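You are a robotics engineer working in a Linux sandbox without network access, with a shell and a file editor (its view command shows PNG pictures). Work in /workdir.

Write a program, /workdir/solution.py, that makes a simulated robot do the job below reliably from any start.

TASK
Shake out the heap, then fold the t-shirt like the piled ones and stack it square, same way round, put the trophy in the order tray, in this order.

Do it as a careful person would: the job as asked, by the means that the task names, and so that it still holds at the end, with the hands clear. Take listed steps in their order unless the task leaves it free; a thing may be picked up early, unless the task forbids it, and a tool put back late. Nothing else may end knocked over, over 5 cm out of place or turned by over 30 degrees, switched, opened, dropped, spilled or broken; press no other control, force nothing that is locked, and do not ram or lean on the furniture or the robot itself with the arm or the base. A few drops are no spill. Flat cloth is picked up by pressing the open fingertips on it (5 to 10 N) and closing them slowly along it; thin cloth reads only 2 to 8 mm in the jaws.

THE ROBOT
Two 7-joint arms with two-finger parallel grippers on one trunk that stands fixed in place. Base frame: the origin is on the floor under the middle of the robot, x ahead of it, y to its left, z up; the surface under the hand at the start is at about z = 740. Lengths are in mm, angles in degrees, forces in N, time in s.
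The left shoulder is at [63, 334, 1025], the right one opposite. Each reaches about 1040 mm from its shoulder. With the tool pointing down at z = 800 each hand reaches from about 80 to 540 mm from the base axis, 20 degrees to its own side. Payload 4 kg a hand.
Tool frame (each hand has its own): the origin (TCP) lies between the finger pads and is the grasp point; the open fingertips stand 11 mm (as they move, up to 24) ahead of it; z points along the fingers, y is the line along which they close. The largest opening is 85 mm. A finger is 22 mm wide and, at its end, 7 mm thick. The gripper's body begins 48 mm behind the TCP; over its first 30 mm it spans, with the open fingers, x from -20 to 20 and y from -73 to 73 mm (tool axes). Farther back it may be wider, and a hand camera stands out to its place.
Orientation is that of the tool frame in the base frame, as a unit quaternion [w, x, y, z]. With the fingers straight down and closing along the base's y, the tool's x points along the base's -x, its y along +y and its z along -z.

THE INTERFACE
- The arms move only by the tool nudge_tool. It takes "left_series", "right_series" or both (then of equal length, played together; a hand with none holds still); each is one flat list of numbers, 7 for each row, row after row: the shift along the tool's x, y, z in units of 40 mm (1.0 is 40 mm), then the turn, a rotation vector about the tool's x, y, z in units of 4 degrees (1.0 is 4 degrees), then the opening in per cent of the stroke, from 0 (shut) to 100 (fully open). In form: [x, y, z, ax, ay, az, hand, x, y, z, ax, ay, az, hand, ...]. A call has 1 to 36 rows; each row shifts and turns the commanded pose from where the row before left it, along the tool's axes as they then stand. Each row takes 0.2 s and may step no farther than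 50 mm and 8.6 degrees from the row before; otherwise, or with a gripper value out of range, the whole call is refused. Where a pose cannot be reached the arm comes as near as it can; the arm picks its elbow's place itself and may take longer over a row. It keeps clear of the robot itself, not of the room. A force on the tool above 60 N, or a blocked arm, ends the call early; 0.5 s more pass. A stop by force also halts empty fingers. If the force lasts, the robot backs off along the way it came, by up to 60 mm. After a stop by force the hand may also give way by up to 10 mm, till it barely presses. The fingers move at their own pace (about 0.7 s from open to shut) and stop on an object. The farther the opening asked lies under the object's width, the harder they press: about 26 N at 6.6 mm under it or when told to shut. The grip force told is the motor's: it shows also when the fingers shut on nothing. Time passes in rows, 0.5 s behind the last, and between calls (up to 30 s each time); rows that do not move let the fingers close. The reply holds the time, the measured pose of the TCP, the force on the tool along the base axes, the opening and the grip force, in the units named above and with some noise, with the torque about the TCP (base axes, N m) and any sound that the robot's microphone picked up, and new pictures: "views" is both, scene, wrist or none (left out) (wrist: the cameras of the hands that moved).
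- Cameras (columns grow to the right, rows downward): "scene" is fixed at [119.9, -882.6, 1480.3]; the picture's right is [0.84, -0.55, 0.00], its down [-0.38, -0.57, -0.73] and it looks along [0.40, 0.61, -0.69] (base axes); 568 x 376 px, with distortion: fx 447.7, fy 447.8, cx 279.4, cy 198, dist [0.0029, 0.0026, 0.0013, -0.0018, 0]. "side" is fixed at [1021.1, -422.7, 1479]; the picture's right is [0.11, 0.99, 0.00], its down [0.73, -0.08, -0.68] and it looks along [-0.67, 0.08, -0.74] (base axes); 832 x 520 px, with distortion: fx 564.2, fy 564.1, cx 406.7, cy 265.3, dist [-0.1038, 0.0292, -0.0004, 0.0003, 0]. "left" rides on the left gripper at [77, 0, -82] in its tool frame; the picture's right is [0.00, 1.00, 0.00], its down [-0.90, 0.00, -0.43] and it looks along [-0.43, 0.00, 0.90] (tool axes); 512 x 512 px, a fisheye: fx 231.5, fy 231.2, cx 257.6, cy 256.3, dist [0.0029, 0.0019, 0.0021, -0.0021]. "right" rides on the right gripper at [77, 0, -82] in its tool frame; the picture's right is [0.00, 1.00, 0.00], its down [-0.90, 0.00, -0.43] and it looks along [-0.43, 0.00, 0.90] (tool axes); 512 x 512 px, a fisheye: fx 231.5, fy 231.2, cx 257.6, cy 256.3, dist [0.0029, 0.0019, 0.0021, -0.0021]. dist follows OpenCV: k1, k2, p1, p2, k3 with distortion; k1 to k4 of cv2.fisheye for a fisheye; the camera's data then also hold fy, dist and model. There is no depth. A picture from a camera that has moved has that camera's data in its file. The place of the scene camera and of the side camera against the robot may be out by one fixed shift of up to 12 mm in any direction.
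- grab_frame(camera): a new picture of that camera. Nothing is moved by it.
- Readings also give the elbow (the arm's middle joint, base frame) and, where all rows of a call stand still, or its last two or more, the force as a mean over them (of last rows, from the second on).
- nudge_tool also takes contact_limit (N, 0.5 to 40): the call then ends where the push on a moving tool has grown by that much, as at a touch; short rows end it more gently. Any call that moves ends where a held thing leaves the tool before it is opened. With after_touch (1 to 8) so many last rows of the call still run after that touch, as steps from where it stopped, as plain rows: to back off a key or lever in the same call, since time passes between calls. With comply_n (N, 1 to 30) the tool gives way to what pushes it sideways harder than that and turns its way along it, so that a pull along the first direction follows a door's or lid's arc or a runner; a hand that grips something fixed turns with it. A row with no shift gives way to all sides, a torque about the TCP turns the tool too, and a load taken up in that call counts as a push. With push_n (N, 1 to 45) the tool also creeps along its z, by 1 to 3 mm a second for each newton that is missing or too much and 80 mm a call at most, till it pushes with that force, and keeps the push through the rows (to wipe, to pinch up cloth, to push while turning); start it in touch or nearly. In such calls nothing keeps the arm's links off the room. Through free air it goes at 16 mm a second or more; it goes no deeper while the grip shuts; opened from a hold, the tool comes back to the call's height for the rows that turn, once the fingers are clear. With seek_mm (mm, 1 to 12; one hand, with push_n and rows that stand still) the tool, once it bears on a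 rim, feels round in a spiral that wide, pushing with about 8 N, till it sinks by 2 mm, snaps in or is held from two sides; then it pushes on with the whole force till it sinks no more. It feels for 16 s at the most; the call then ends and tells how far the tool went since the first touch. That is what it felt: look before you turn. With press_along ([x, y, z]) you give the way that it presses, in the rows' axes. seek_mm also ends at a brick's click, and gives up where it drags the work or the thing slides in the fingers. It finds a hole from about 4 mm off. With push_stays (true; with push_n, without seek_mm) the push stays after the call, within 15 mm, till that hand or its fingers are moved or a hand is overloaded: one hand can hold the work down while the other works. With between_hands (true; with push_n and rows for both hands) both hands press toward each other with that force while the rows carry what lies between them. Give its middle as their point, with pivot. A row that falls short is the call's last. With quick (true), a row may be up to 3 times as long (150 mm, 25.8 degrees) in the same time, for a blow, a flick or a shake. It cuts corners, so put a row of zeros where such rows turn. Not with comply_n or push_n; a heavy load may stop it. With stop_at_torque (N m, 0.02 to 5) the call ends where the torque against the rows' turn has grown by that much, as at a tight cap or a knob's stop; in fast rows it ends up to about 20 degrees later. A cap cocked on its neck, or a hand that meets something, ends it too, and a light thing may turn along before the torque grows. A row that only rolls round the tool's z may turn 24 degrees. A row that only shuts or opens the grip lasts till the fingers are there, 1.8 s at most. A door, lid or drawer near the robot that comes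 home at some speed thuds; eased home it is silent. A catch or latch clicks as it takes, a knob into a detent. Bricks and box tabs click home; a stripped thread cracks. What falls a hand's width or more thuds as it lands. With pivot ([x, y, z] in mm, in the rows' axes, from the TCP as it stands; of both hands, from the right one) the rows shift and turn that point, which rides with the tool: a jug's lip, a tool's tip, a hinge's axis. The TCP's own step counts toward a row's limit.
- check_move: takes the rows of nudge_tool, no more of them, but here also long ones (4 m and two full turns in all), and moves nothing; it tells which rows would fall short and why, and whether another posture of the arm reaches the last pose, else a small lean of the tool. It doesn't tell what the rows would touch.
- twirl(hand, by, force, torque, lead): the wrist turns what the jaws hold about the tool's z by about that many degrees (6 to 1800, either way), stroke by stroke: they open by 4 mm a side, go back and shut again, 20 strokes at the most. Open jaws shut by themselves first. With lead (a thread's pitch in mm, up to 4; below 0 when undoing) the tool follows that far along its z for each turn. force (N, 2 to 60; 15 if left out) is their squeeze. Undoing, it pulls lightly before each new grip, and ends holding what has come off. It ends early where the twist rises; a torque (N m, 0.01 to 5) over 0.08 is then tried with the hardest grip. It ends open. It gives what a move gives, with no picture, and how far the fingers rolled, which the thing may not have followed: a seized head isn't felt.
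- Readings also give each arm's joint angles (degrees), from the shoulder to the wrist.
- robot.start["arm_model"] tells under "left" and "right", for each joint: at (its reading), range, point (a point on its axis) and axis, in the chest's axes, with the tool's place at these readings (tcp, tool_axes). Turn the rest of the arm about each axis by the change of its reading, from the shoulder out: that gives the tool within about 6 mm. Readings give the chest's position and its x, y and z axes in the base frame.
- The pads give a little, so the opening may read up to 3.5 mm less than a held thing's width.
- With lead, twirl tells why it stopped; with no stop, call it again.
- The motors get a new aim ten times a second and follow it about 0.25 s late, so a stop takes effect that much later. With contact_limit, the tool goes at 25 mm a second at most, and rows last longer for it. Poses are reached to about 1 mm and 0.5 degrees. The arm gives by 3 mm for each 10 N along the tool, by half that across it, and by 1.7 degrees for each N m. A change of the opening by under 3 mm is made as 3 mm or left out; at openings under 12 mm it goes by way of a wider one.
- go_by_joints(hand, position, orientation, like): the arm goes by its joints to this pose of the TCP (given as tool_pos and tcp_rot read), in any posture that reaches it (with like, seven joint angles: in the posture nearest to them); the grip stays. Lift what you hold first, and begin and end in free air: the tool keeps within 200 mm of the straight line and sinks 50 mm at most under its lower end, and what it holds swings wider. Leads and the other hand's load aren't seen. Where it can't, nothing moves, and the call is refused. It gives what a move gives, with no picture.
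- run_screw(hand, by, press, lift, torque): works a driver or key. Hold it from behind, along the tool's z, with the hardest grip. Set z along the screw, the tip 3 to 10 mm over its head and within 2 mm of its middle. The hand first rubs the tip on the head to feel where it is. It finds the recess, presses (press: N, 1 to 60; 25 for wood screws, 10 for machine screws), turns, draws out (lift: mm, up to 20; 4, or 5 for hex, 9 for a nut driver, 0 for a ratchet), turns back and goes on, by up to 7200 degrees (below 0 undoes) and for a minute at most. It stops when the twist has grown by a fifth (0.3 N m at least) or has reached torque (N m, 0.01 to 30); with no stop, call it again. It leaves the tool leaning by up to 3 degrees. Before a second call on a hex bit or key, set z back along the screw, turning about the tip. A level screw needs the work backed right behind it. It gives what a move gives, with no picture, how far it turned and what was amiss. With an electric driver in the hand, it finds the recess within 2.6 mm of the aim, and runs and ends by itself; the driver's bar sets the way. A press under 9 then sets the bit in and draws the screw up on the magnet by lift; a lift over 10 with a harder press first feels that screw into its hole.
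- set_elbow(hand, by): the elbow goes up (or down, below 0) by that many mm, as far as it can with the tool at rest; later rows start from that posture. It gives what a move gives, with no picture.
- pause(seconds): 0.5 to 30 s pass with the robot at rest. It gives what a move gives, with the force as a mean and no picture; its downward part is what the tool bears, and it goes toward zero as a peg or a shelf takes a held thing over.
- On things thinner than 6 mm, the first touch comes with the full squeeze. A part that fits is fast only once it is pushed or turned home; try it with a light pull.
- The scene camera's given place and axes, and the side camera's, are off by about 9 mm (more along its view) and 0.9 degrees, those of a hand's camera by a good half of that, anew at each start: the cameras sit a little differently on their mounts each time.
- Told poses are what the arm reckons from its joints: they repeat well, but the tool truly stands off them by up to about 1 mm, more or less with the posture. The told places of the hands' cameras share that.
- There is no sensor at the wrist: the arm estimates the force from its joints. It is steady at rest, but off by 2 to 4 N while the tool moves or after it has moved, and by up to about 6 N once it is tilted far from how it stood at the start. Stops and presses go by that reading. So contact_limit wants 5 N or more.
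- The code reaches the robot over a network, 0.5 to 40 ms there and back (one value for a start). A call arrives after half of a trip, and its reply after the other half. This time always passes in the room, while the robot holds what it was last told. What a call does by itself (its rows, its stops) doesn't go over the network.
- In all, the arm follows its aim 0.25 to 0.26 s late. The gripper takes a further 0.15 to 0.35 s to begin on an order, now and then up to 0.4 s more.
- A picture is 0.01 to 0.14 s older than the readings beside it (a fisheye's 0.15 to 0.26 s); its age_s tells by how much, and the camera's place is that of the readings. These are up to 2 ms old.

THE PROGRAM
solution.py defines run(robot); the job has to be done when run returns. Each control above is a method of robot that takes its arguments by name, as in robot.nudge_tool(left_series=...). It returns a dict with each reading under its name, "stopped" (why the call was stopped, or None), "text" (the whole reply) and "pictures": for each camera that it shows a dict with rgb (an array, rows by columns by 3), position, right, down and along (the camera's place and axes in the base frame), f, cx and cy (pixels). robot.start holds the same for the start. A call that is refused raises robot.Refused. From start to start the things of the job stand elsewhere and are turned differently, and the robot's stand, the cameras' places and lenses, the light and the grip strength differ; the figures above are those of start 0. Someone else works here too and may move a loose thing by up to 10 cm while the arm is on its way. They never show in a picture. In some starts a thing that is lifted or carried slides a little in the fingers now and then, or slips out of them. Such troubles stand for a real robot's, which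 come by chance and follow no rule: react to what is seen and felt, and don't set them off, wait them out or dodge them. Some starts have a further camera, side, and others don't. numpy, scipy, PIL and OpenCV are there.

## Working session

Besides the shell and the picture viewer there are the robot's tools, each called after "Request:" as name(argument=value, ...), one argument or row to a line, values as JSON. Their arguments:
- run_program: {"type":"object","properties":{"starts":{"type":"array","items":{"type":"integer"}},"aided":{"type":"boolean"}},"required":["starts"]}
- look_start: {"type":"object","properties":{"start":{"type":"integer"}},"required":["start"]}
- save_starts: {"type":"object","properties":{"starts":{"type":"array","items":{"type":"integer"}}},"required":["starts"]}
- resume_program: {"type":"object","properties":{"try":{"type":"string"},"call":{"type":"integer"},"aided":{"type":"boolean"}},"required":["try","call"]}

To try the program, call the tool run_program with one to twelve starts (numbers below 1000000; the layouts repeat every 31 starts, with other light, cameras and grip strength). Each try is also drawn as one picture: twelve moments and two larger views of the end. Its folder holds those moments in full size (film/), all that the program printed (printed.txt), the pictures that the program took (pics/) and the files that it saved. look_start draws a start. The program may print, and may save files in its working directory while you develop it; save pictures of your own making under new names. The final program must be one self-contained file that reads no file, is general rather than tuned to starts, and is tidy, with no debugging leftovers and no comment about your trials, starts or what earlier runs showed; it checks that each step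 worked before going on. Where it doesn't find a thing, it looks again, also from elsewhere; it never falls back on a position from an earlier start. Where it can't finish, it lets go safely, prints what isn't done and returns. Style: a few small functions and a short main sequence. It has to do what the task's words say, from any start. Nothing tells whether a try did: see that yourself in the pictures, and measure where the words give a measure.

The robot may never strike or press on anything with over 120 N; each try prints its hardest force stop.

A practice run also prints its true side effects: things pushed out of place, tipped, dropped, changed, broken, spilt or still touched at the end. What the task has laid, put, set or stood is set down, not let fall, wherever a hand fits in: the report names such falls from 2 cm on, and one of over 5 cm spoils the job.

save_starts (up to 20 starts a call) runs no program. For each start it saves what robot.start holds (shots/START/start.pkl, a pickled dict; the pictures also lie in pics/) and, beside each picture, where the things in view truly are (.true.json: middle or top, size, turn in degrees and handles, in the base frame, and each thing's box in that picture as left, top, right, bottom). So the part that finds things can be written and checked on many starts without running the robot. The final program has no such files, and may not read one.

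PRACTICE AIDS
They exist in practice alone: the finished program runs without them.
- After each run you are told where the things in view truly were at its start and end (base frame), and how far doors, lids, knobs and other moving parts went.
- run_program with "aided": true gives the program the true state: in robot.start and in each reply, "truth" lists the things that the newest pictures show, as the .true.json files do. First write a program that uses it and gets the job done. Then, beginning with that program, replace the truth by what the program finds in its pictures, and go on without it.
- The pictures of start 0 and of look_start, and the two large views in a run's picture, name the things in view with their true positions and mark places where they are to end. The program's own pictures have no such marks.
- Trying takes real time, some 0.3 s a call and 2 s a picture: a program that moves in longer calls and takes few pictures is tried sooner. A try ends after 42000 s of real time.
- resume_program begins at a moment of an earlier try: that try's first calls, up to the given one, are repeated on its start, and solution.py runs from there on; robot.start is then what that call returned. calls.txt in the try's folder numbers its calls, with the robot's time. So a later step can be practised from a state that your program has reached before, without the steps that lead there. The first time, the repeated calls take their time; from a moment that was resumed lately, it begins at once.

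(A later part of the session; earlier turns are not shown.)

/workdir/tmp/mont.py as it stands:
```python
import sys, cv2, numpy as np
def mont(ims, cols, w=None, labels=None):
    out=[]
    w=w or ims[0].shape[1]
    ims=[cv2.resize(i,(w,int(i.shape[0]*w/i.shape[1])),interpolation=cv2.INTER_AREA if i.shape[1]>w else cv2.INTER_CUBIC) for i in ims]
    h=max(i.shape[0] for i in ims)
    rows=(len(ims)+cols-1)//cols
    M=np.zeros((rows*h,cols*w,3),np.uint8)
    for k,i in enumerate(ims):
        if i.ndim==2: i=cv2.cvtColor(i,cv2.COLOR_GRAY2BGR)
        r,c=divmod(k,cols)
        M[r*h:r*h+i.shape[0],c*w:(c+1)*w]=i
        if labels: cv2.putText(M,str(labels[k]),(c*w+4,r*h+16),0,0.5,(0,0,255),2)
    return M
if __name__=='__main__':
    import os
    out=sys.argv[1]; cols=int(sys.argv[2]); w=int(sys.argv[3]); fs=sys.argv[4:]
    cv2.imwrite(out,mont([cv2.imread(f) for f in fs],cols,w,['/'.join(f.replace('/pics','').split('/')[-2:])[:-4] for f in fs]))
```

View /workdir/tmp/a.jpg

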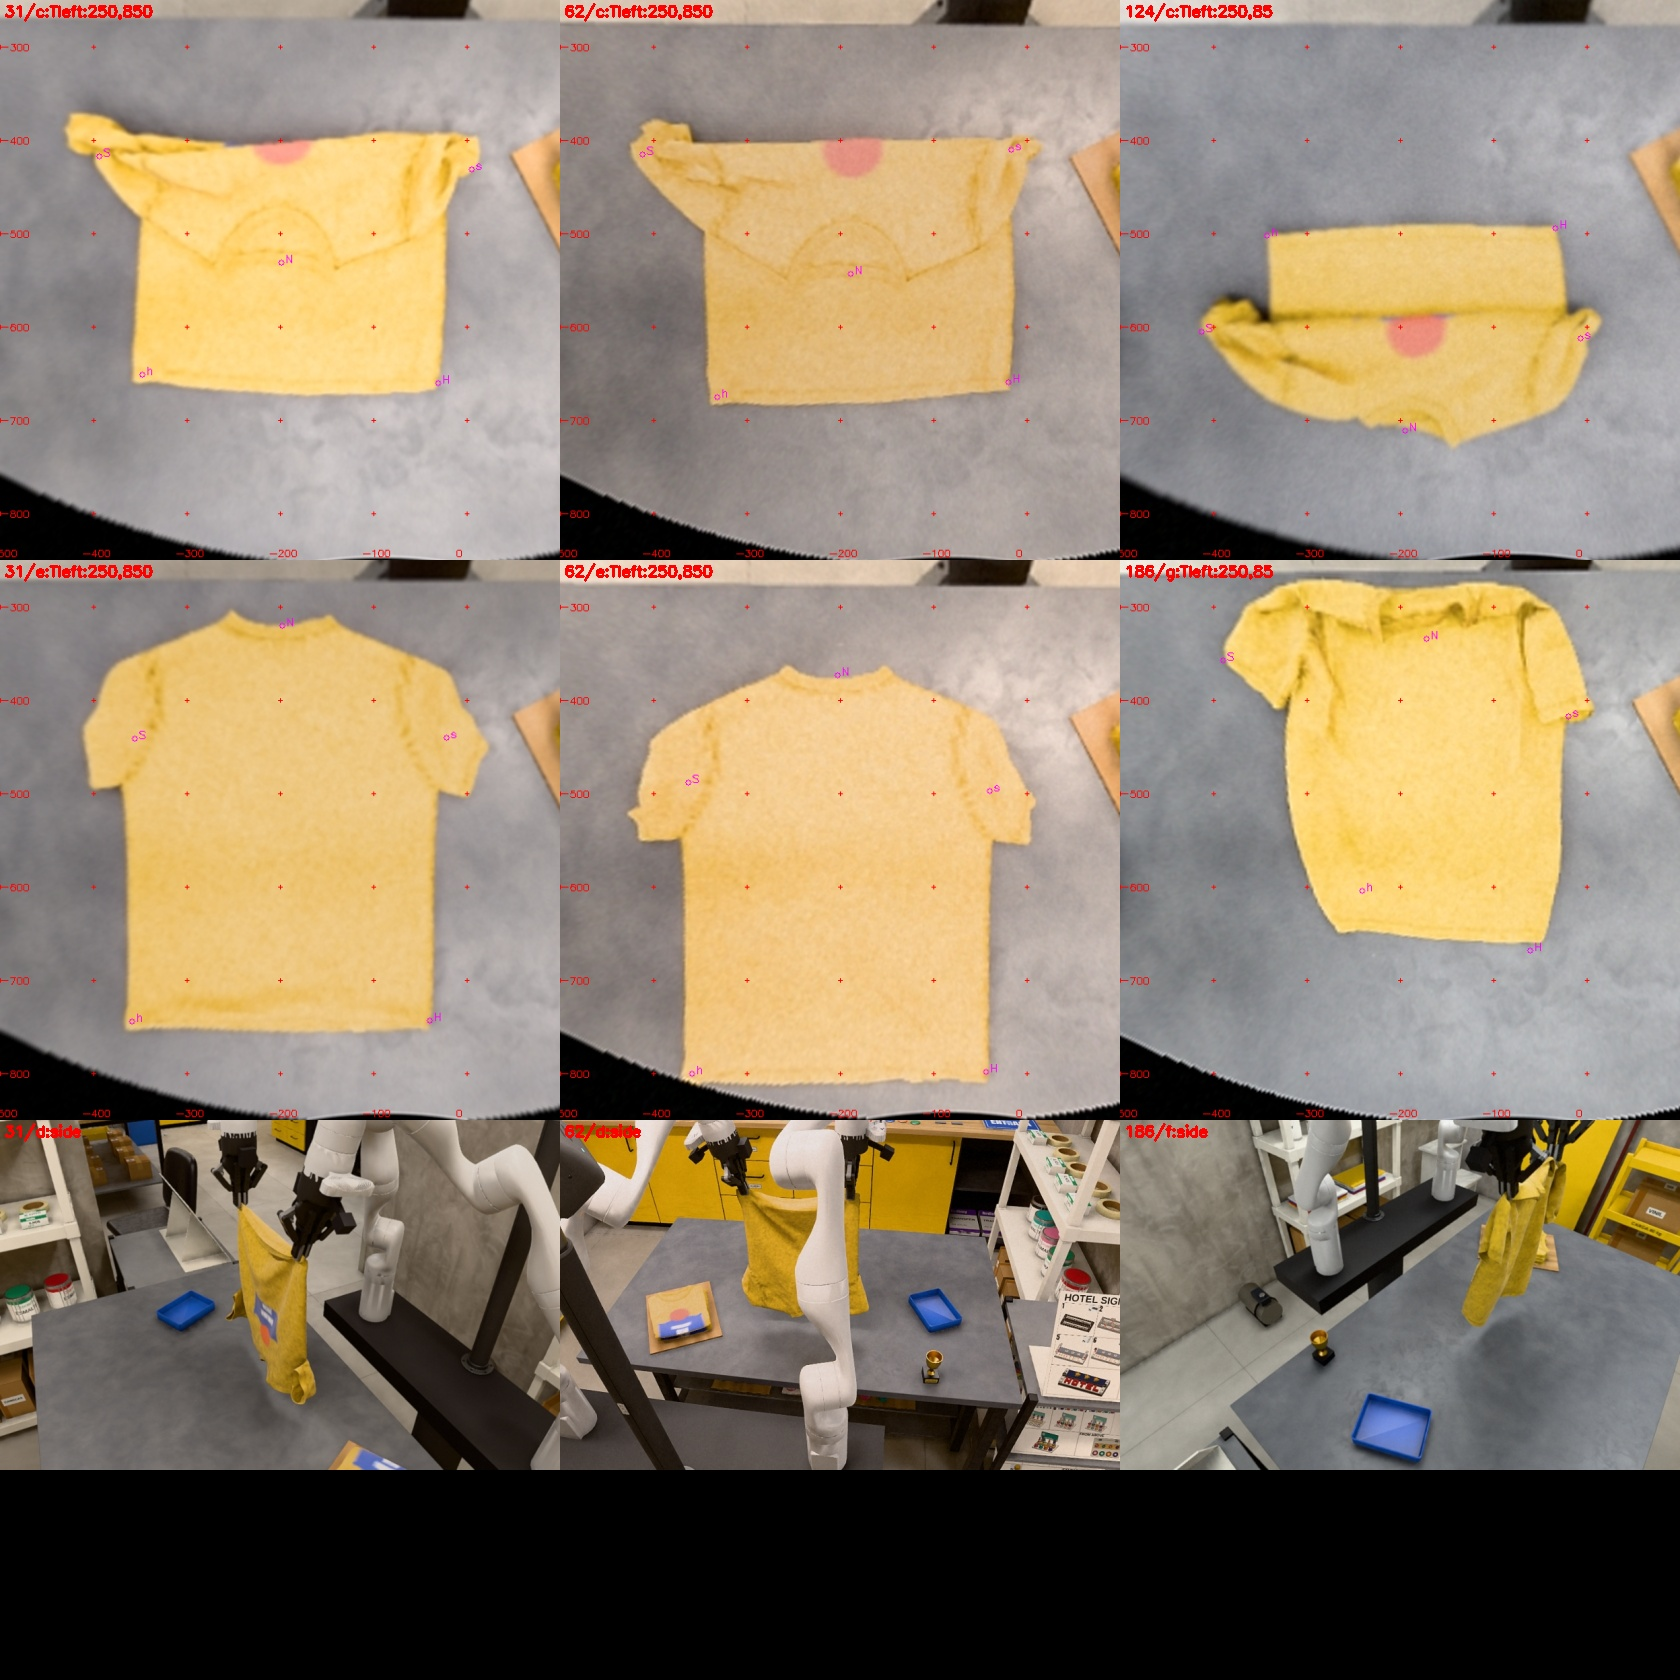

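```bash
cd /workdir; cat mk.sh; cat dev/core.py; cat dev/act.py; cat dev/e5.py
```

```text
#!/bin/bash
cat "$@" > /workdir/solution.py; python3 -m py_compile /workdir/solution.py; date
import time, pickle
import cv2
import numpy as np
from scipy.spatial.transform import Rotation

TABLE = 740.0
HANDS = ('left', 'right')
SIDE = {'left': 1.0, 'right': -1.0}
SHOULDER = {h: np.array([60.0, 333.0 * SIDE[h], 1025.0]) for h in HANDS}
UPPER_ARM, FOREARM, WRIST_TO_TIP, TCP_TO_TIP = 421.0, 314.0, 333.0, 23.0


class Trouble(Exception):
    """A step did not work."""


def unit(deg):
    return np.array([np.cos(np.radians(deg)), np.sin(np.radians(deg))])


def bearing(v):
    return np.degrees(np.arctan2(v[1], v[0]))


def wrap(deg):
    return (deg + 180.0) % 360.0 - 180.0


def frame(yaw, lean):
    """Tool axes: turned by yaw about the vertical, then the fingertips leant along lean (degrees)."""
    tilt = Rotation.from_rotvec([lean[1], -lean[0], 0.0], degrees=True)
    return (tilt * Rotation.from_euler('z', yaw, degrees=True)).as_matrix() @ np.diag([-1.0, 1.0, -1.0])


def strain(hand, tip, lean):
    """How far a pose is past the arm's comfortable length or wrist bend (0 or less: in reach)."""
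    along = frame(0.0, lean)[:, 2]
    arm = tip - WRIST_TO_TIP * along - SHOULDER[hand]
    far = np.linalg.norm(arm)
    line = arm / far
    up = np.array([0.0, 0.0, 1.0]) - line[2] * line
    knee = np.arccos(np.clip((FOREARM ** 2 + far ** 2 - UPPER_ARM ** 2) / (2 * FOREARM * far), -1, 1))
    forearm = np.cos(knee) * line - np.sin(knee) * up / np.linalg.norm(up)
    return max(far - 712.0, 4 * (np.degrees(np.arccos(forearm @ along)) - 108.0))


def reachable_lean(hand, tip, lean):
    """The wanted lean, with as much more away from the shoulder as the reach takes."""
    away = unit(bearing(tip - SHOULDER[hand]))
    for more in range(0, 90):
        if strain(hand, tip, lean + more * away) <= 0:
            break
    return lean + more * away


def wrist_yaw(hand, tip, yaw):
    """The yaw in the range that the last joint can turn through at this place."""
    away = bearing(np.asarray(tip[:2]) - SHOULDER[hand][:2])
    return away + (yaw - away) % 360.0


def aim(xy=None, z=None, yaw=None, lean=None, grip=None):
    """A hand's goal [x, y, z, yaw, lean x, lean y, opening]; what is left out stays as it is."""
    nan = np.nan
    return np.array([*((nan, nan) if xy is None else xy[:2]), nan if z is None else TABLE + z,
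                     nan if yaw is None else yaw, *((nan, nan) if lean is None else lean),
                     nan if grip is None else grip], float)


class Arms:
    """Moves the fingertips of both hands through goals."""

    def __init__(self, robot):
        self.robot, self.reply = robot, robot.start
        self.t0 = time.time()
        self.goal = {}
        for hand in HANDS:
            width = self.reply[hand + '_gripper_width']
            self.goal[hand] = self.measured(hand, 0.0 if width < 20 and self.reply[hand + '_gripper_force'] > 1.5 else min(100, width / 0.85))

    def pose(self, hand):
        w, x, y, z = self.reply[hand + '_tcp_rot']
        return np.array(self.reply[hand + '_tool_pos'], float), Rotation.from_quat([x, y, z, w]).as_matrix()

    def tip(self, hand):
        tcp, axes = self.pose(hand)
        return tcp + TCP_TO_TIP * axes[:, 2]

    def measured(self, hand, grip):
        axes, tip = self.pose(hand)[1], self.tip(hand)
        lean = np.degrees(np.arccos(np.clip(-axes[2, 2], -1, 1))) * unit(bearing(axes[:, 2]))
        upright = frame(0.0, lean).T @ axes
        yaw = -np.degrees(np.arctan2(upright[1, 0], upright[0, 0]))
        rough = bearing(tip - SHOULDER[hand]) + 175.0 - SIDE[hand] * self.reply[hand + '_joint angles'][6]
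        return np.array([*tip, rough + wrap(yaw - rough), *lean, grip])

    def rows(self, ways, step, turn):
        """Rows for nudge_tool along straight lines through the ways, and the goals at their end."""
        hands = [h for h in HANDS if any(h in way for way in ways)]
        now = {h: self.goal[h] for h in hands}
        at = {h: self.pose(h) for h in hands}
        rows = {h: [] for h in hands}
        for way in ways:
            new = {h: np.where(np.isnan(way[h]), now[h], way[h]) if h in way else now[h] for h in hands}
            pace = way.get('step', step)
            count = max(way.get('rows', 1), *(int(np.ceil(max(np.linalg.norm((new[h] - now[h])[:3]) / pace,
                                                              np.linalg.norm((new[h] - now[h])[3:6]) / turn) - 1e-6)) for h in hands))
            while True:
                part = {h: self.line(h, at[h], now[h], new[h], count) for h in hands}
                most = np.concatenate([part[h][0] for h in hands])
                scale = 3.0 if pace > 50 else 1.0
                if count > 200 or max(np.linalg.norm(most[:, :3], axis=1).max() / 1.24, np.linalg.norm(most[:, 3:6], axis=1).max() / 2.13) < scale:
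                    break
                count += 1
            for h in hands:
                rows[h] += part[h][0]
                at[h] = part[h][1]
            now = new
        return rows, now

    @staticmethod
    def line(hand, pose, start, end, count):
        rows, (tcp, axes) = [], pose
        for k in range(1, count + 1):
            goal = start + (end - start) * k / count
            next_axes = frame(goal[3], reachable_lean(hand, goal[:3], goal[4:6]))
            next_tcp = goal[:3] - TCP_TO_TIP * next_axes[:, 2]
            turn = Rotation.from_matrix(axes.T @ next_axes).as_rotvec(degrees=True)
            rows.append([*(axes.T @ (next_tcp - tcp) / 40), *(turn / 4), min(100.0, max(0.0, goal[6]))])
            tcp, axes = next_tcp, next_axes
        return rows, (tcp, axes)

    def play(self, rows, **options):
        for i in range(0, len(next(iter(rows.values()))), 36):
            self.reply = self.robot.nudge_tool(**{h + '_series': [float(v) for r in rows[h][i:i + 36] for v in r] for h in rows}, **options)
            if self.reply['stopped']:
                break

    def check(self, *ways, step=45.0, turn=8.0):
        rows, _ = self.rows(ways, step, turn)
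        n = len(next(iter(rows.values())))
        if n > 36:
            rows, _ = self.rows(ways, 140, 24)
        return self.robot.check_move(**{h + '_series': [float(v) for r in rows[h][:36] for v in r] for h in rows})['text']

    def move(self, *ways, step=45.0, turn=8.0, tag='move', **options):
        rows, goals = self.rows(ways, step, turn)
        self.play(rows, **options)
        self.goal.update(goals)
        self.log(tag)
        short = [h for h in goals if np.linalg.norm(self.tip(h) - goals[h][:3]) > 14]
        if short and not options.get('contact_limit') and not options.get('push_n'):
            print('SHORT', short, {h: goals[h].round() for h in goals}, self.reply['text'])
            for h in goals:
                self.goal[h] = self.measured(h, goals[h][6])
            raise Trouble('short')

    def log(self, tag):
        l = self.reply
        print(f"[{tag}] t={l['time_s']:.1f} real={time.time()-self.t0:.0f} {l['stopped'] or ''}", *(f"| {h[0]} {(self.tip(h)-[0,0,TABLE]).round().astype(int).tolist()} F{np.round(l[h+'_wrist_force']).astype(int).tolist()} w{l[h+'_gripper_width']} g{l[h+'_gripper_force']:.0f} J{np.round(l[h+'_joint angles']).astype(int).tolist()}".replace(', ', ',') for h in HANDS), flush=True)

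    def snap(self, name, cams=('left', 'right', 'scene', 'side')):
        pics, truth = {}, {}
        for c in cams:
            try:
                r = self.robot.grab_frame(camera=c)
            except self.robot.Refused:
                continue
            pics[c] = r['pictures'][c]
            for t in r.get('truth') or []:
                truth[t['name'], tuple(t.get('centre', ()))[2:] if 'fold' in t['name'] else 'centre' in t] = t
        self.truth = list(truth.values())
        pickle.dump({'pics': pics, 'truth': self.truth}, open(name + '.pkl', 'wb'))
        t = self.shirt()
        print('[snap', name + ']', {k: v for k, v in t.items() if k not in ('name', 'box')} if t else '', flush=True)
        return pics

    def shirt(self):
        for t in self.truth:
            if t['name'].startswith('printed'):
                return t


def project(cam, points):
    d = np.asarray(points, float) - cam['position']
    x, y, z = d @ cam['right'], d @ cam['down'], d @ cam['along']
    k = cam['dist']
    r = np.hypot(x, y) + 1e-9
    t = np.arctan2(r, z)
    t2 = t * t
    s = np.where(t < 1.25, t * (1 + t2 * (k[0] + t2 * (k[1] + t2 * (k[2] + t2 * k[3])))), 9) / r
    return np.stack([cam['cx'] + cam['f'] * x * s, cam['cy'] + cam['fy'] * y * s], -1)


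VAR = {119.9: 0, 113.8: 1, 1013.1: 2, 167.3: 3, 100.1: 4, -220.5: 5, 882.8: 6, 1046.4: 7, 983.2: 8, 1027.6: 9}
def variant(robot):
    return VAR.get(round(float(robot.start['pictures']['scene']['position'][0]), 1))

VIEW = (200.0, 1000.0, -800.0, 640.0)
RES = 2.0

def top_view(cam, z=4.0):
    x, y = np.meshgrid(np.arange(VIEW[0], VIEW[1], RES), np.arange(VIEW[2], VIEW[3], RES), indexing='ij')
    uv = project(cam, np.stack([x, y, np.full_like(x, TABLE + z)], -1)).astype(np.float32)
    return cv2.remap(cam['rgb'], uv[..., 0], uv[..., 1], cv2.INTER_LINEAR)

def cell(p):
    return int(round((p[0] - VIEW[0]) / RES)), int(round((p[1] - VIEW[2]) / RES))

def quick_mask(cam, seed):
    im = top_view(cam).astype(np.float32) + 1
    l = np.log(im)
    ch = np.stack([l[..., 0] - l[..., 2], l[..., 1] - l[..., 2]], -1)
    ch -= np.median(ch[40:300, 150:500].reshape(-1, 2), 0)
    m = ((np.linalg.norm(ch, axis=-1) > 0.28) & (im.max(-1) > 60)).astype(np.uint8)
    n, lab, st, cen = cv2.connectedComponentsWithStats(m)
    k = min((k for k in range(1, n) if st[k, 4] > 2000), key=lambda k: np.linalg.norm(cen[k][::-1] - cell(seed)))
    c = max(cv2.findContours((lab == k).astype(np.uint8), cv2.RETR_EXTERNAL, cv2.CHAIN_APPROX_NONE)[0], key=len)
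    return cv2.drawContours(np.zeros_like(m), [c], -1, 1, -1)

def edge(mask, p, d):
    p = np.array(p[:2], float)
    while mask[cell(p)]:
        p = p + d
    return p

def pair(c, z, w, ang=0, yaw=None, vee=0, lean=(0, 0), grip=None, **kw):
    d = unit(ang + 90)
    return {h: aim(np.array(c[:2]) + SIDE[h] * d * w / 2, z, None if yaw is None else yaw[i] + ang, np.array(lean) - SIDE[h] * d * vee, grip) for i, h in enumerate(HANDS)} | kw

def look(a, name, y, x=440, cams=('left', 'right', 'side')):
    a.move({h: aim((x, y + SIDE[h] * 115), 320, 180, (0, 0), 100) for h in HANDS}, tag='look', step=90, turn=20, quick=True)
    return a.snap(name, cams)

def pinch(a, spots, opening=40, push=7, z0=6, steps=(0,), zup=110, tag='pinch'):
    """spots: hand -> (xy, yaw[, lean])"""
    a.move({h: aim(s[0], zup, s[1], s[2] if len(s) > 2 else (0, 0), opening) for h, s in spots.items()}, tag=tag + ' over', step=90, turn=20, quick=True)
    a.move({h: aim(z=z0 + 20) for h in spots}, {h: aim(z=z0) for h in spots} | {'rows': 2}, tag=tag + ' down')
    a.play({h: [[0] * 6 + [opening]] * 3 + [[0] * 6 + [g] for g in steps] + [[0] * 7] for h in spots}, push_n=push)
    for h in spots:
        a.goal[h][2], a.goal[h][6] = a.tip(h)[2], 0.0
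    a.log(tag + ' shut')

def shake(a, amp=45, n=2):
    base = {h: a.goal[h].copy() for h in HANDS}
    at = lambda dz: {h: base[h] + [0, 0, dz, 0, 0, 0, 0] for h in HANDS} | {'step': 140}
    a.move(*[at(d) for _ in range(n) for d in (amp, amp, -amp / 2, -amp / 2)], at(0), tag='shake', turn=24, quick=True)

def release(a, hands=HANDS, opening=40, up=70):
    a.move({h: aim(grip=opening) for h in hands}, {h: a.goal[h] * [1, 1, 1, 1, 1, 1, 0] + [0, 0, up, 0, 0, 0, opening] for h in hands}, tag='release')

def hem_carry(a, y, mode):
    t = a.shirt()
    h = sorted(t['own_corners'][:2], key=lambda p: -p[1])
    pinch(a, {'left': ([h[0][0] - 14, h[0][1] - 22], 270, (0, -12)), 'right': ([h[1][0] - 14, h[1][1] + 22], 90)})
    w = np.linalg.norm(np.subtract(h[0], h[1])[:2]) - 48
    a.move(pair([h[0][0] - 100, y], 150, w), pair([500, y], 450, w), tag='lift')
    shake(a, n=1)
    a.snap('d', ('left', 'side'))
    if mode == 0:
        a.move(pair([720, y], 430, w), pair([700, y], 380, w), pair([560, y], 180, w), pair([400, y], 50, w), pair([300, y], 12, w), tag='lay')
    elif mode == 1:
        a.move(pair([330, y], 430, w), pair([345, y], 380, w), pair([480, y], 200, w), pair([620, y], 70, w), pair([720, y], 12, w), tag='lay')
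    else:
        a.move(pair([290, y], 430, w), pair([320, y], 380, w), pair([500, y], 180, w), pair([660, y], 50, w), pair([770, y], 12, w), tag='lay')
    release(a)
    return look(a, 'e', y)

def shoulder_carry(a, y, pics, half):
    t = a.shirt()
    m = quick_mask(pics['left'], t['centre'])
    yc = (t['own_corners'][2][1] + t['own_corners'][3][1]) / 2
    e = {h: edge(m, [t['neck'][0] - 60, yc + SIDE[h] * half], np.array([1.0, 0])) - [12, 0] for h in HANDS}
    print(e)
    pinch(a, {'left': (e['left'], 270, (0, -15)), 'right': (e['right'], 90, (0, 15))})
    w = 2 * half - 5
    a.move(pair([e['left'][0] - 40, y], 150, w, vee=15), pair([600, y], 450, w, vee=15), tag='lift')
    shake(a, n=1)
    a.snap('f', ('left', 'side', 'scene'))
    a.move(pair([770, y], 440, w, vee=15), pair([740, y], 380, w, vee=15), pair([580, y], 180, w, vee=15), pair([420, y], 50, w, vee=15), pair([305, y], 12, w, vee=15), tag='lay')
    release(a)
    look(a, 'g', y)

def run(robot):
    a = Arms(robot); v = variant(robot); print('variant', v)
    y = -200
    a.move({'left': aim((440, -60), 220, 150), 'right': aim((560, -330), 220, 145)}, step=90, turn=20, quick=True)
    pinch(a, {'left': ([447, -108], 155), 'right': ([576, -266], 145 if v % 2 else 235)}, steps=[(0,), (0,), (25, 0), (25, 0), (29, 18, 0), (29, 18, 0), (0,), (0,)][v])
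    ry = 145 if v % 2 else 235
    a.move({h: aim(z=120) for h in HANDS}, pair([520, y], 340, 380, yaw=(116, ry - 39)), tag='lift')
    shake(a, n=1)
    if v in (3, 4, 6):
        a.move(pair([340, y], 310, 380), pair([350, y], 270, 380), pair([500, y], 180, 380), pair([700, y], 135, 380), pair([700, y], 110, 380), pair([650, y], 55, 380), pair([590, y], 14, 380), tag='lay')
        release(a)
        pics = look(a, 'c', y)
        shoulder_carry(a, y, pics, {3: 75, 4: 130, 6: 100}[v])
        return
    a.move(pair([720, y], 310, 380), pair([700, y], 260, 380), pair([590, y], 130, 380), pair([480, y], 45, 380), pair([400, y], 14, 380), tag='lay')
    release(a)
    pics = look(a, 'c', y)
    if v in (5, 7):
        n = a.shirt()['neck']
        pinch(a, {'right': ([n[0] - 5, n[1] - 70], 90)}, push=3 if v == 5 else 6, z0=14, opening=30)
        a.snap('d', ('right',))
        a.move({'right': aim([n[0] - 50, n[1] - 70], 80)}, {'right': aim([n[0] - 150, n[1] - 70], 80)}, {'right': aim([n[0] - 240, n[1] - 70], 15)}, tag='pull')
        release(a, ['right'])
        look(a, 'e', y)
        return
    pics = hem_carry(a, y, v)
    if v == 0:
        shoulder_carry(a, y, pics, 110)
```

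```bash
cd /workdir; cat tmp/v.py; cat dev/lib0.py; ls runs; ls runs/008_start31; cat runs/008_start31/calls.txt
```

```text
import sys, pickle, cv2, numpy as np
sys.path.insert(0,'/workdir/tmp'); sys.path.insert(0,'/workdir/dev')
from mont import mont
from lib0 import *
def grid(im,x0,y0,res,step=100):
    im=im.copy()
    for x in range(int(np.ceil(x0/step))*step,int(x0+im.shape[0]*res),step):
        r=int((x-x0)/res); cv2.line(im,(0,r),(8,r),(0,0,255),1); cv2.putText(im,str(x),(10,r+4),0,0.35,(0,0,255),1)
        for y in range(int(np.ceil(y0/step))*step,int(y0+im.shape[1]*res),step):
            c=int((y-y0)/res); cv2.drawMarker(im,(c,r),(0,0,255),cv2.MARKER_CROSS,5,1)
    for y in range(int(np.ceil(y0/step))*step,int(y0+im.shape[1]*res),step):
        c=int((y-y0)/res); cv2.putText(im,str(y),(c-12,im.shape[0]-4),0,0.35,(0,0,255),1)
    return im
def top(d,cam,x0=150,x1=1100,y0=-850,y1=700,res=2.0,z=742):
    im=grid(ortho(d['pics'][cam],z,x0,x1,y0,y1,res)[...,::-1],x0,y0,res)
    for t in d.get('truth') or []:
        if 'own_corners' in t:
            for k,p in enumerate(t['own_corners']+[t['neck']]):
                q=(int((p[1]-y0)/res),int((p[0]-x0)/res)); cv2.circle(im,q,3,(255,0,255),1); cv2.putText(im,'HhSsN'[k],(q[0]+4,q[1]),0,0.4,(255,0,255),1)
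    return im
if __name__=='__main__':
    run=sys.argv[1]; ims=[]; lab=[]
    cols=int(sys.argv[2]); w=int(sys.argv[3])
    for a in sys.argv[4:]:
        n,c=a.split(':')[:2]
        d=pickle.load(open(f"/workdir/runs/{run}{n}.pkl" if "/" in n else f"/workdir/runs/{run}/{n}.pkl","rb"))
        if c.startswith('T'):
            ext=[float(v) for v in a.split(':')[2].split(',')] if a.count(':')>1 else []
            ims.append(top(d,c[1:],*ext))
        else: ims.append(d['pics'][c]['rgb'][...,::-1].copy())
        lab.append(a[:18])
    cv2.imwrite('/workdir/tmp/a.jpg',mont(ims,cols,w,lab))
import time, pickle
import numpy as np, cv2
from scipy.spatial.transform import Rotation as Rot, Slerp

TABLE = 740.0
HANDS = ('left', 'right')
DOWN = np.diag([-1.0, 1.0, -1.0])

def rot(axis, deg):
    a = np.asarray(axis, float)
    return Rot.from_rotvec(a / np.linalg.norm(a) * np.radians(deg)).as_matrix()

def tool(yaw=0.0, lean=0.0, toward=None):
    R = rot([0, 0, 1], yaw) @ DOWN
    if lean:
        t = np.radians(yaw if toward is None else toward)
        R = rot([np.sin(t), -np.cos(t), 0], lean) @ R
    return R

class Bot:
    def __init__(s, robot):
        s.r = robot
        s.last = robot.start
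        s.grip = {h: 100.0 if robot.start[h + '_gripper_width'] > 80 else (0.0 if robot.start[h+'_gripper_force']>3 else robot.start[h + '_gripper_width']/0.85) for h in HANDS}
        s.n = 0
        s.t0 = time.time()
    def pose(s, h):
        w, x, y, z = s.last[h + '_tcp_rot']
        return np.array(s.last[h + '_tool_pos'], float), Rot.from_quat([x, y, z, w]).as_matrix()
    def log(s, tag):
        l = s.last
        print(f"[{tag}] t={l['time_s']:.1f} real={time.time()-s.t0:.0f} stop={l['stopped']}", *(f"| {h[0]} {l[h+'_tool_pos']} F{l[h+'_wrist_force']} w{l[h+'_gripper_width']} g{l[h+'_gripper_force']}" for h in HANDS), flush=True)
        for t in l.get('truth') or []:
            if t['name'].startswith('printed'):
                print('    ', {k: v for k, v in t.items() if k not in ('name', 'box')})
                break
    def rows(s, h, path):
        p, R = s.pose(h)
        out = []
        for q, Q, g in path:
            out.append([*(R.T @ (q - p) / 40), *(np.degrees(Rot.from_matrix(R.T @ Q).as_rotvec()) / 4), g])
            p, R = q, Q
        return out
    def play(s, paths, tag='', **kw):
        n = len(next(iter(paths.values())))
        rows = {h: s.rows(h, p) for h, p in paths.items()}
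        for i in range(0, n, 36):
            s.last = s.r.nudge_tool(**{h + '_series': [float(v) for r in rows[h][i:i + 36] for v in r] for h in rows}, **kw)
            if s.last['stopped']: break
        for h in paths: s.grip[h] = paths[h][-1][2]
        s.log(tag)
        return s.last
    def lines(s, ways, step=45.0, turn=8.0):
        """ways: list of dict hand -> (p, R or None, grip or None), optional 'step', 'n'."""
        hs = {h for w in ways for h in w if h in HANDS}
        cur = {h: (*s.pose(h), s.grip[h]) for h in hs}
        paths = {h: [] for h in hs}
        for w in ways:
            new = {}
            for h in hs:
                g = (list(w.get(h, ())) + [None] * 3)[:3]
                new[h] = tuple(c if v is None else np.asarray(v, float) for c, v in zip(cur[h], g))
            n = max(max(np.linalg.norm(new[h][0] - cur[h][0]) / w.get('step', step), np.degrees(Rot.from_matrix(cur[h][1].T @ new[h][1]).magnitude()) / turn) for h in hs)
            n = max(int(np.ceil(n)), w.get('n', 1))
            for h in hs:
                rv = Rot.from_matrix(cur[h][1].T @ new[h][1]).as_rotvec()
                for k in range(1, n + 1):
                    f = k / n
                    paths[h].append((cur[h][0] + f * (new[h][0] - cur[h][0]), cur[h][1] @ Rot.from_rotvec(rv * f).as_matrix(), float(cur[h][2] + f * (new[h][2] - cur[h][2]))))
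            cur = new
        return paths
    def go(s, *ways, tag='go', step=45.0, turn=8.0, **kw):
        return s.play(s.lines(ways, step, turn), tag, **kw)
    def snap(s, name, cams=('left', 'right', 'scene', 'side')):
        pics = {}
        for c in cams:
            r = s.r.grab_frame(camera=c)
            pics[c] = r['pictures'][c]
            s.last = {**s.last, **r}
        pickle.dump({'pics': pics, 'truth': s.last.get('truth'), 'read': {k: v for k, v in s.last.items() if k not in ('pictures', 'truth')}}, open(name + '.pkl', 'wb'))
        s.log('snap ' + name)
        return pics

def project(cam, P):
    d = np.asarray(P, float) - cam['position']
    x, y, z = d @ cam['right'], d @ cam['down'], d @ cam['along']
    k = cam['dist']
    if cam['model'] == 'fisheye':
        r = np.hypot(x, y) + 1e-9
        t = np.arctan2(r, z)
        t2 = t * t
        s = np.where(t < 1.25, t * (1 + t2 * (k[0] + t2 * (k[1] + t2 * (k[2] + t2 * k[3])))), 9) / r
        u, v = x * s, y * s
    else:
        z = np.maximum(z, 1e-3)
        x, y = x / z, y / z
        r2 = np.minimum(x * x + y * y, 1.5)
        s = 1 + r2 * (k[0] + r2 * (k[1] + r2 * k[4]))
        u = x * s + 2 * k[2] * x * y + k[3] * (r2 + 2 * x * x)
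        v = y * s + k[2] * (r2 + 2 * y * y) + 2 * k[3] * x * y
    return np.stack([cam['cx'] + cam['f'] * u, cam['cy'] + cam['fy'] * v], -1)

def ortho(cam, z=TABLE, x0=150, x1=1100, y0=-850, y1=700, res=2.0):
    X, Y = np.meshgrid(np.arange(x0, x1, res), np.arange(y0, y1, res), indexing='ij')
    uv = project(cam, np.stack([X, Y, np.full_like(X, z)], -1)).astype(np.float32)
    return cv2.remap(cam['rgb'], uv[..., 0], uv[..., 1], cv2.INTER_CUBIC)

def shirt(b):
    for t in b.last.get('truth') or []:
        if t['name'].startswith('printed'): return t

def pinch(b, spots, opening=40, push=7, z0=772, tag='pinch', n=6):
    """spots: hand -> (xy, R)"""
    b.go({h: ([*s[0], 860], s[1], opening) for h, s in spots.items()}, {h: ([*s[0], z0],) for h, s in spots.items()}, tag=tag + ' down')
    b.go({**{h: () for h in spots}, 'n': 6}, tag=tag + ' press', push_n=push)
    b.go({**{h: (None, None, 0) for h in spots}, 'n': n}, {**{h: () for h in spots}, 'n': 3}, tag=tag + ' shut', push_n=push)

VAR = {119.9: 0, 113.8: 1, 1013.1: 2, 167.3: 3, 100.1: 4, -220.5: 5, 882.8: 6, 1046.4: 7, 983.2: 8, 1027.6: 9}
def variant(robot):
    return VAR.get(round(float(robot.start['pictures']['scene']['position'][0]), 1))

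def pinch(b, spots, opening=40, push=7, z0=769, tag='pinch', n=4, zup=850):
    b.go({h: ([*s[0], zup], s[1], opening) for h, s in spots.items()}, {h: ([*s[0], z0 + 25],) for h, s in spots.items()}, {**{h: ([*s[0], z0],) for h, s in spots.items()}, 'n': 2}, tag=tag + ' down')
    rows = {h + '_series': [v for k in range(3) for v in [0, 0, 0, 0, 0, 0, opening]] + [v for k in range(1, n + 1) for v in [0.004 * (-1) ** k, 0, 0, 0, 0, 0, opening * (1 - k / n)]] + [0, 0, 0, 0, 0, 0, 0] * 2 for h in spots}
    b.last = b.r.nudge_tool(**rows, push_n=push)
    for h in spots: b.grip[h] = 0.0
    b.log(tag + ' shut')

def pair(c, z, w, ang=0, RL=None, RR=None, g=None, **kw):
    d = np.array([-np.sin(np.radians(ang)), np.cos(np.radians(ang))]) * w / 2
    return {'left': ([*(np.array(c) + d), z], RL, g), 'right': ([*(np.array(c) - d), z], RR, g), **kw}

def shake(b, c, z, w, amp=50, n=2):
    ways = []
    for k in range(n):
        ways += [pair(c, z + amp, w, step=140), pair(c, z + amp, w), pair(c, z - amp * .5, w, step=140), pair(c, z - amp * .5, w)]
    b.go(*ways, pair(c, z, w), tag='shake', quick=True)

def lookaway(b, name):
    b.go({'left': ([480, 60, 1050], tool(0, 10), 100), 'right': ([480, -380, 1050], tool(20, 10), 100)}, tag='look')
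    b.snap(name)
003_start0
004_start0
006_start0
006_start31
006_start62
007_start1
008_start0
008_start124
008_start155
008_start186
008_start217
008_start31
008_start62
008_start93
c.pkl
calls.txt
d.pkl
e.pkl
film
film.png
pics
printed.txt
solution.py
1 2.8 s nudge_tool
2 4.2 s nudge_tool
3 5.5 s nudge_tool
4 11.8 s nudge_tool
5 14.3 s nudge_tool
6 15.8 s nudge_tool
7 20.3 s nudge_tool
8 21.4 s nudge_tool
9 23.5 s nudge_tool
10 23.5 s grab_frame
11 23.5 s grab_frame
12 23.5 s grab_frame
13 25.8 s nudge_tool
14 27.1 s nudge_tool
15 33.4 s nudge_tool
16 36.4 s nudge_tool
17 37.9 s nudge_tool
18 37.9 s grab_frame
19 37.9 s grab_frame
20 42.4 s nudge_tool
21 43.5 s nudge_tool
22 46.1 s nudge_tool
23 46.1 s grab_frame
24 46.2 s grab_frame
25 46.2 s grab_frame
```

```bash
cd /workdir; python3 tmp/v.py 008_start 3 520 31/c:Tleft:250,850,-500,100,1.2 31/e:Tleft:250,850,-500,100,1.2 62/e:Tleft:250,850,-500,100,1.2 0/e:Tleft:250,850,-500,100,1.2 31/e:left 31/e:side; grep -h "snap e" runs/008_start{0,31,62}/printed.txt; cat runs/008_start31/printed.txt | cut -c1-260
```

```text
[snap e] {'centre': [521.0, -196.0, 745.0], 'corners': [[743.0, -40.0, 746.0], [376.0, -20.0, 750.0], [368.0, -367.0, 749.0], [744.0, -359.0, 744.0]], 'top_z': 767.0, 'own_corners': [[743.0, -40.0, 746.0], [744.0, -359.0, 744.0], [441.0, -356.0, 741.0], [440.0, -22.0, 741.0]], 'lies_open': 0.94, 'neck': [320.0, -198.0, 742.0]}
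[snap e] {'centre': [574.0, -201.0, 744.0], 'corners': [[798.0, -44.0, 748.0], [422.0, -33.0, 747.0], [432.0, -383.0, 745.0], [800.0, -359.0, 745.0]], 'top_z': 769.0, 'own_corners': [[798.0, -44.0, 748.0], [800.0, -359.0, 745.0], [488.0, -363.0, 741.0], [497.0, -40.0, 748.0]], 'lies_open': 0.95, 'neck': [373.0, -203.0, 742.0]}
variant 1
[move] t=2.8 real=3  | l [440,-60,220] F[1,-1,1] w85.1 g0 J[78,49,72,71,-46,90,16] | r [560,-330,220] F[0,1,0] w85.1 g0 J[0,29,0,80,0,72,-35]
[pinch over] t=4.2 real=4  | l [446,-107,109] F[0,0,0] w33.7 g0 J[78,59,68,72,-54,81,10] | r [576,-267,110] F[0,-1,1] w34.0 g0 J[7,38,0,86,0,56,-42]
[pinch down] t=5.5 real=28  | l [447,-108,7] F[0,0,2] w33.7 g0 J[77,67,63,76,-60,72,14] | r [577,-266,6] F[1,1,1] w34.0 g0 J[7,47,0,90,0,42,-42]
[pinch shut] t=11.8 real=296  | l [446,-109,6] F[-1,0,7] w5.3 g7 J[77,67,63,77,-60,71,14] | r [578,-265,4] F[-1,1,8] w4.0 g34 J[7,47,0,90,0,42,-42]
[lift] t=14.3 real=387  | l [522,-10,337] F[-1,-2,0] w5.0 g5 J[56,45,63,42,-42,108,47] | r [520,-388,338] F[-1,0,-1] w4.0 g33 J[1,21,12,71,-4,89,-63]
[shake] t=15.8 real=437  | l [520,-10,340] F[-1,0,0] w5.0 g4 J[55,44,58,42,-38,107,45] | r [520,-390,339] F[-1,0,-2] w4.0 g34 J[0,21,12,71,-4,89,-63]
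[lay] t=20.3 real=571  | l [398,-11,16] F[-1,-1,2] w5.0 g5 J[76,53,53,100,-51,55,62] | r [400,-390,15] F[0,0,0] w4.0 g34 J[-4,33,8,126,-11,22,-53]
[release] t=21.4 real=608  | l [400,-10,84] F[-1,-1,0] w33.7 g0 J[79,47,58,97,-45,62,57] | r [400,-390,84] F[0,0,-1] w34.0 g0 J[-1,23,12,122,-8,36,-56]
[look] t=23.5 real=618  | l [439,-86,320] F[0,-1,0] w85.1 g0 J[75,52,88,51,-57,111,-18] | r [441,-314,320] F[-1,0,-1] w85.1 g0 J[-8,10,-13,89,2,82,-5]
[snap c] {'centre': [485.0, -187.0, 749.0], 'corners': [[400.0, 5.0, 759.0], [382.0, -397.0, 759.0], [651.0, -348.0, 742.0], [660.0, -31.0, 743.0]], 'top_z': 778.0, 'own_corners': [[660.0, -31.0, 743.0], [651.0, -348.0, 742.0], [417.0, -394.0, 755.0], [431.0, 
[pinch over] t=25.8 real=625  | l [645,-53,108] F[1,-1,1] w34.0 g0 J[49,73,82,47,-84,96,-94] | r [638,-326,109] F[0,0,-2] w34.3 g0 J[26,53,53,74,-42,73,-62]
[pinch down] t=27.1 real=636  | l [645,-54,6] F[0,-1,1] w34.0 g0 J[50,80,78,52,-87,88,-89] | r [637,-326,7] F[-1,0,-1] w34.3 g0 J[24,60,48,78,-47,62,-59]
[pinch shut] t=33.4 real=823  | l [645,-56,5] F[0,-2,8] w4.3 g5 J[50,80,78,51,-87,87,-89] | r [638,-326,4] F[0,1,7] w5.3 g7 J[24,60,47,78,-47,62,-59]
[lift] t=36.4 real=902  | l [498,-65,445] F[-1,0,0] w4.0 g4 J[65,41,83,37,-57,110,-112] | r [501,-334,446] F[-1,0,-2] w5.0 g6 J[32,24,63,55,-24,111,-71]
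[shake] t=37.9 real=925  | l [500,-66,450] F[1,-1,0] w4.0 g4 J[63,41,82,34,-58,112,-113] | r [501,-335,450] F[0,-1,-1] w5.0 g5 J[32,24,64,54,-24,111,-70]
[snap d] {'centre': [498.0, -198.0, 984.0], 'corners': [[511.0, -5.0, 871.0], [460.0, -38.0, 852.0], [470.0, -369.0, 847.0], [547.0, -366.0, 865.0]], 'top_z': 1204.0, 'own_corners': [[508.0, -47.0, 1191.0], [505.0, -356.0, 1192.0], [535.0, -367.0, 856.0], [516
[lay] t=42.4 real=1006  | l [719,-66,12] F[0,0,2] w4.0 g4 J[42,76,53,32,-54,73,-106] | r [717,-335,11] F[0,0,0] w5.0 g5 J[15,68,44,53,-42,73,-69]
[release] t=43.5 real=1021  | l [720,-64,81] F[0,-1,0] w34.0 g0 J[44,70,56,36,-55,75,-104] | r [720,-334,82] F[1,0,-1] w33.7 g0 J[15,62,45,50,-40,79,-71]
[look] t=46.1 real=1023  | l [441,-86,319] F[0,-1,0] w85.1 g0 J[62,39,36,48,-22,98,-35] | r [440,-314,320] F[0,-1,0] w85.1 g0 J[-5,10,-8,89,2,82,-4]
[snap e] {'centre': [521.0, -196.0, 745.0], 'corners': [[743.0, -40.0, 746.0], [376.0, -20.0, 750.0], [368.0, -367.0, 749.0], [744.0, -359.0, 744.0]], 'top_z': 767.0, 'own_corners': [[743.0, -40.0, 746.0], [744.0, -359.0, 744.0], [441.0, -356.0, 741.0], [440.0Traceback (most recent call last):
  File "/workdir/tmp/v.py", line 26, in <module>
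    d=pickle.load(open(f"/workdir/runs/{run}{n}.pkl" if "/" in n else f"/workdir/runs/{run}/{n}.pkl","rb"))
                  ~~~~^^^^^^^^^^^^^^^^^^^^^^^^^^^^^^^^^^^^^^^^^^^^^^^^^^^^^^^^^^^^^^^^^^^^^^^^^^^^^^^^^^^^
FileNotFoundError: [Errno 2] No such file or directory: '/workdir/runs/008_start0/e.pkl'
```

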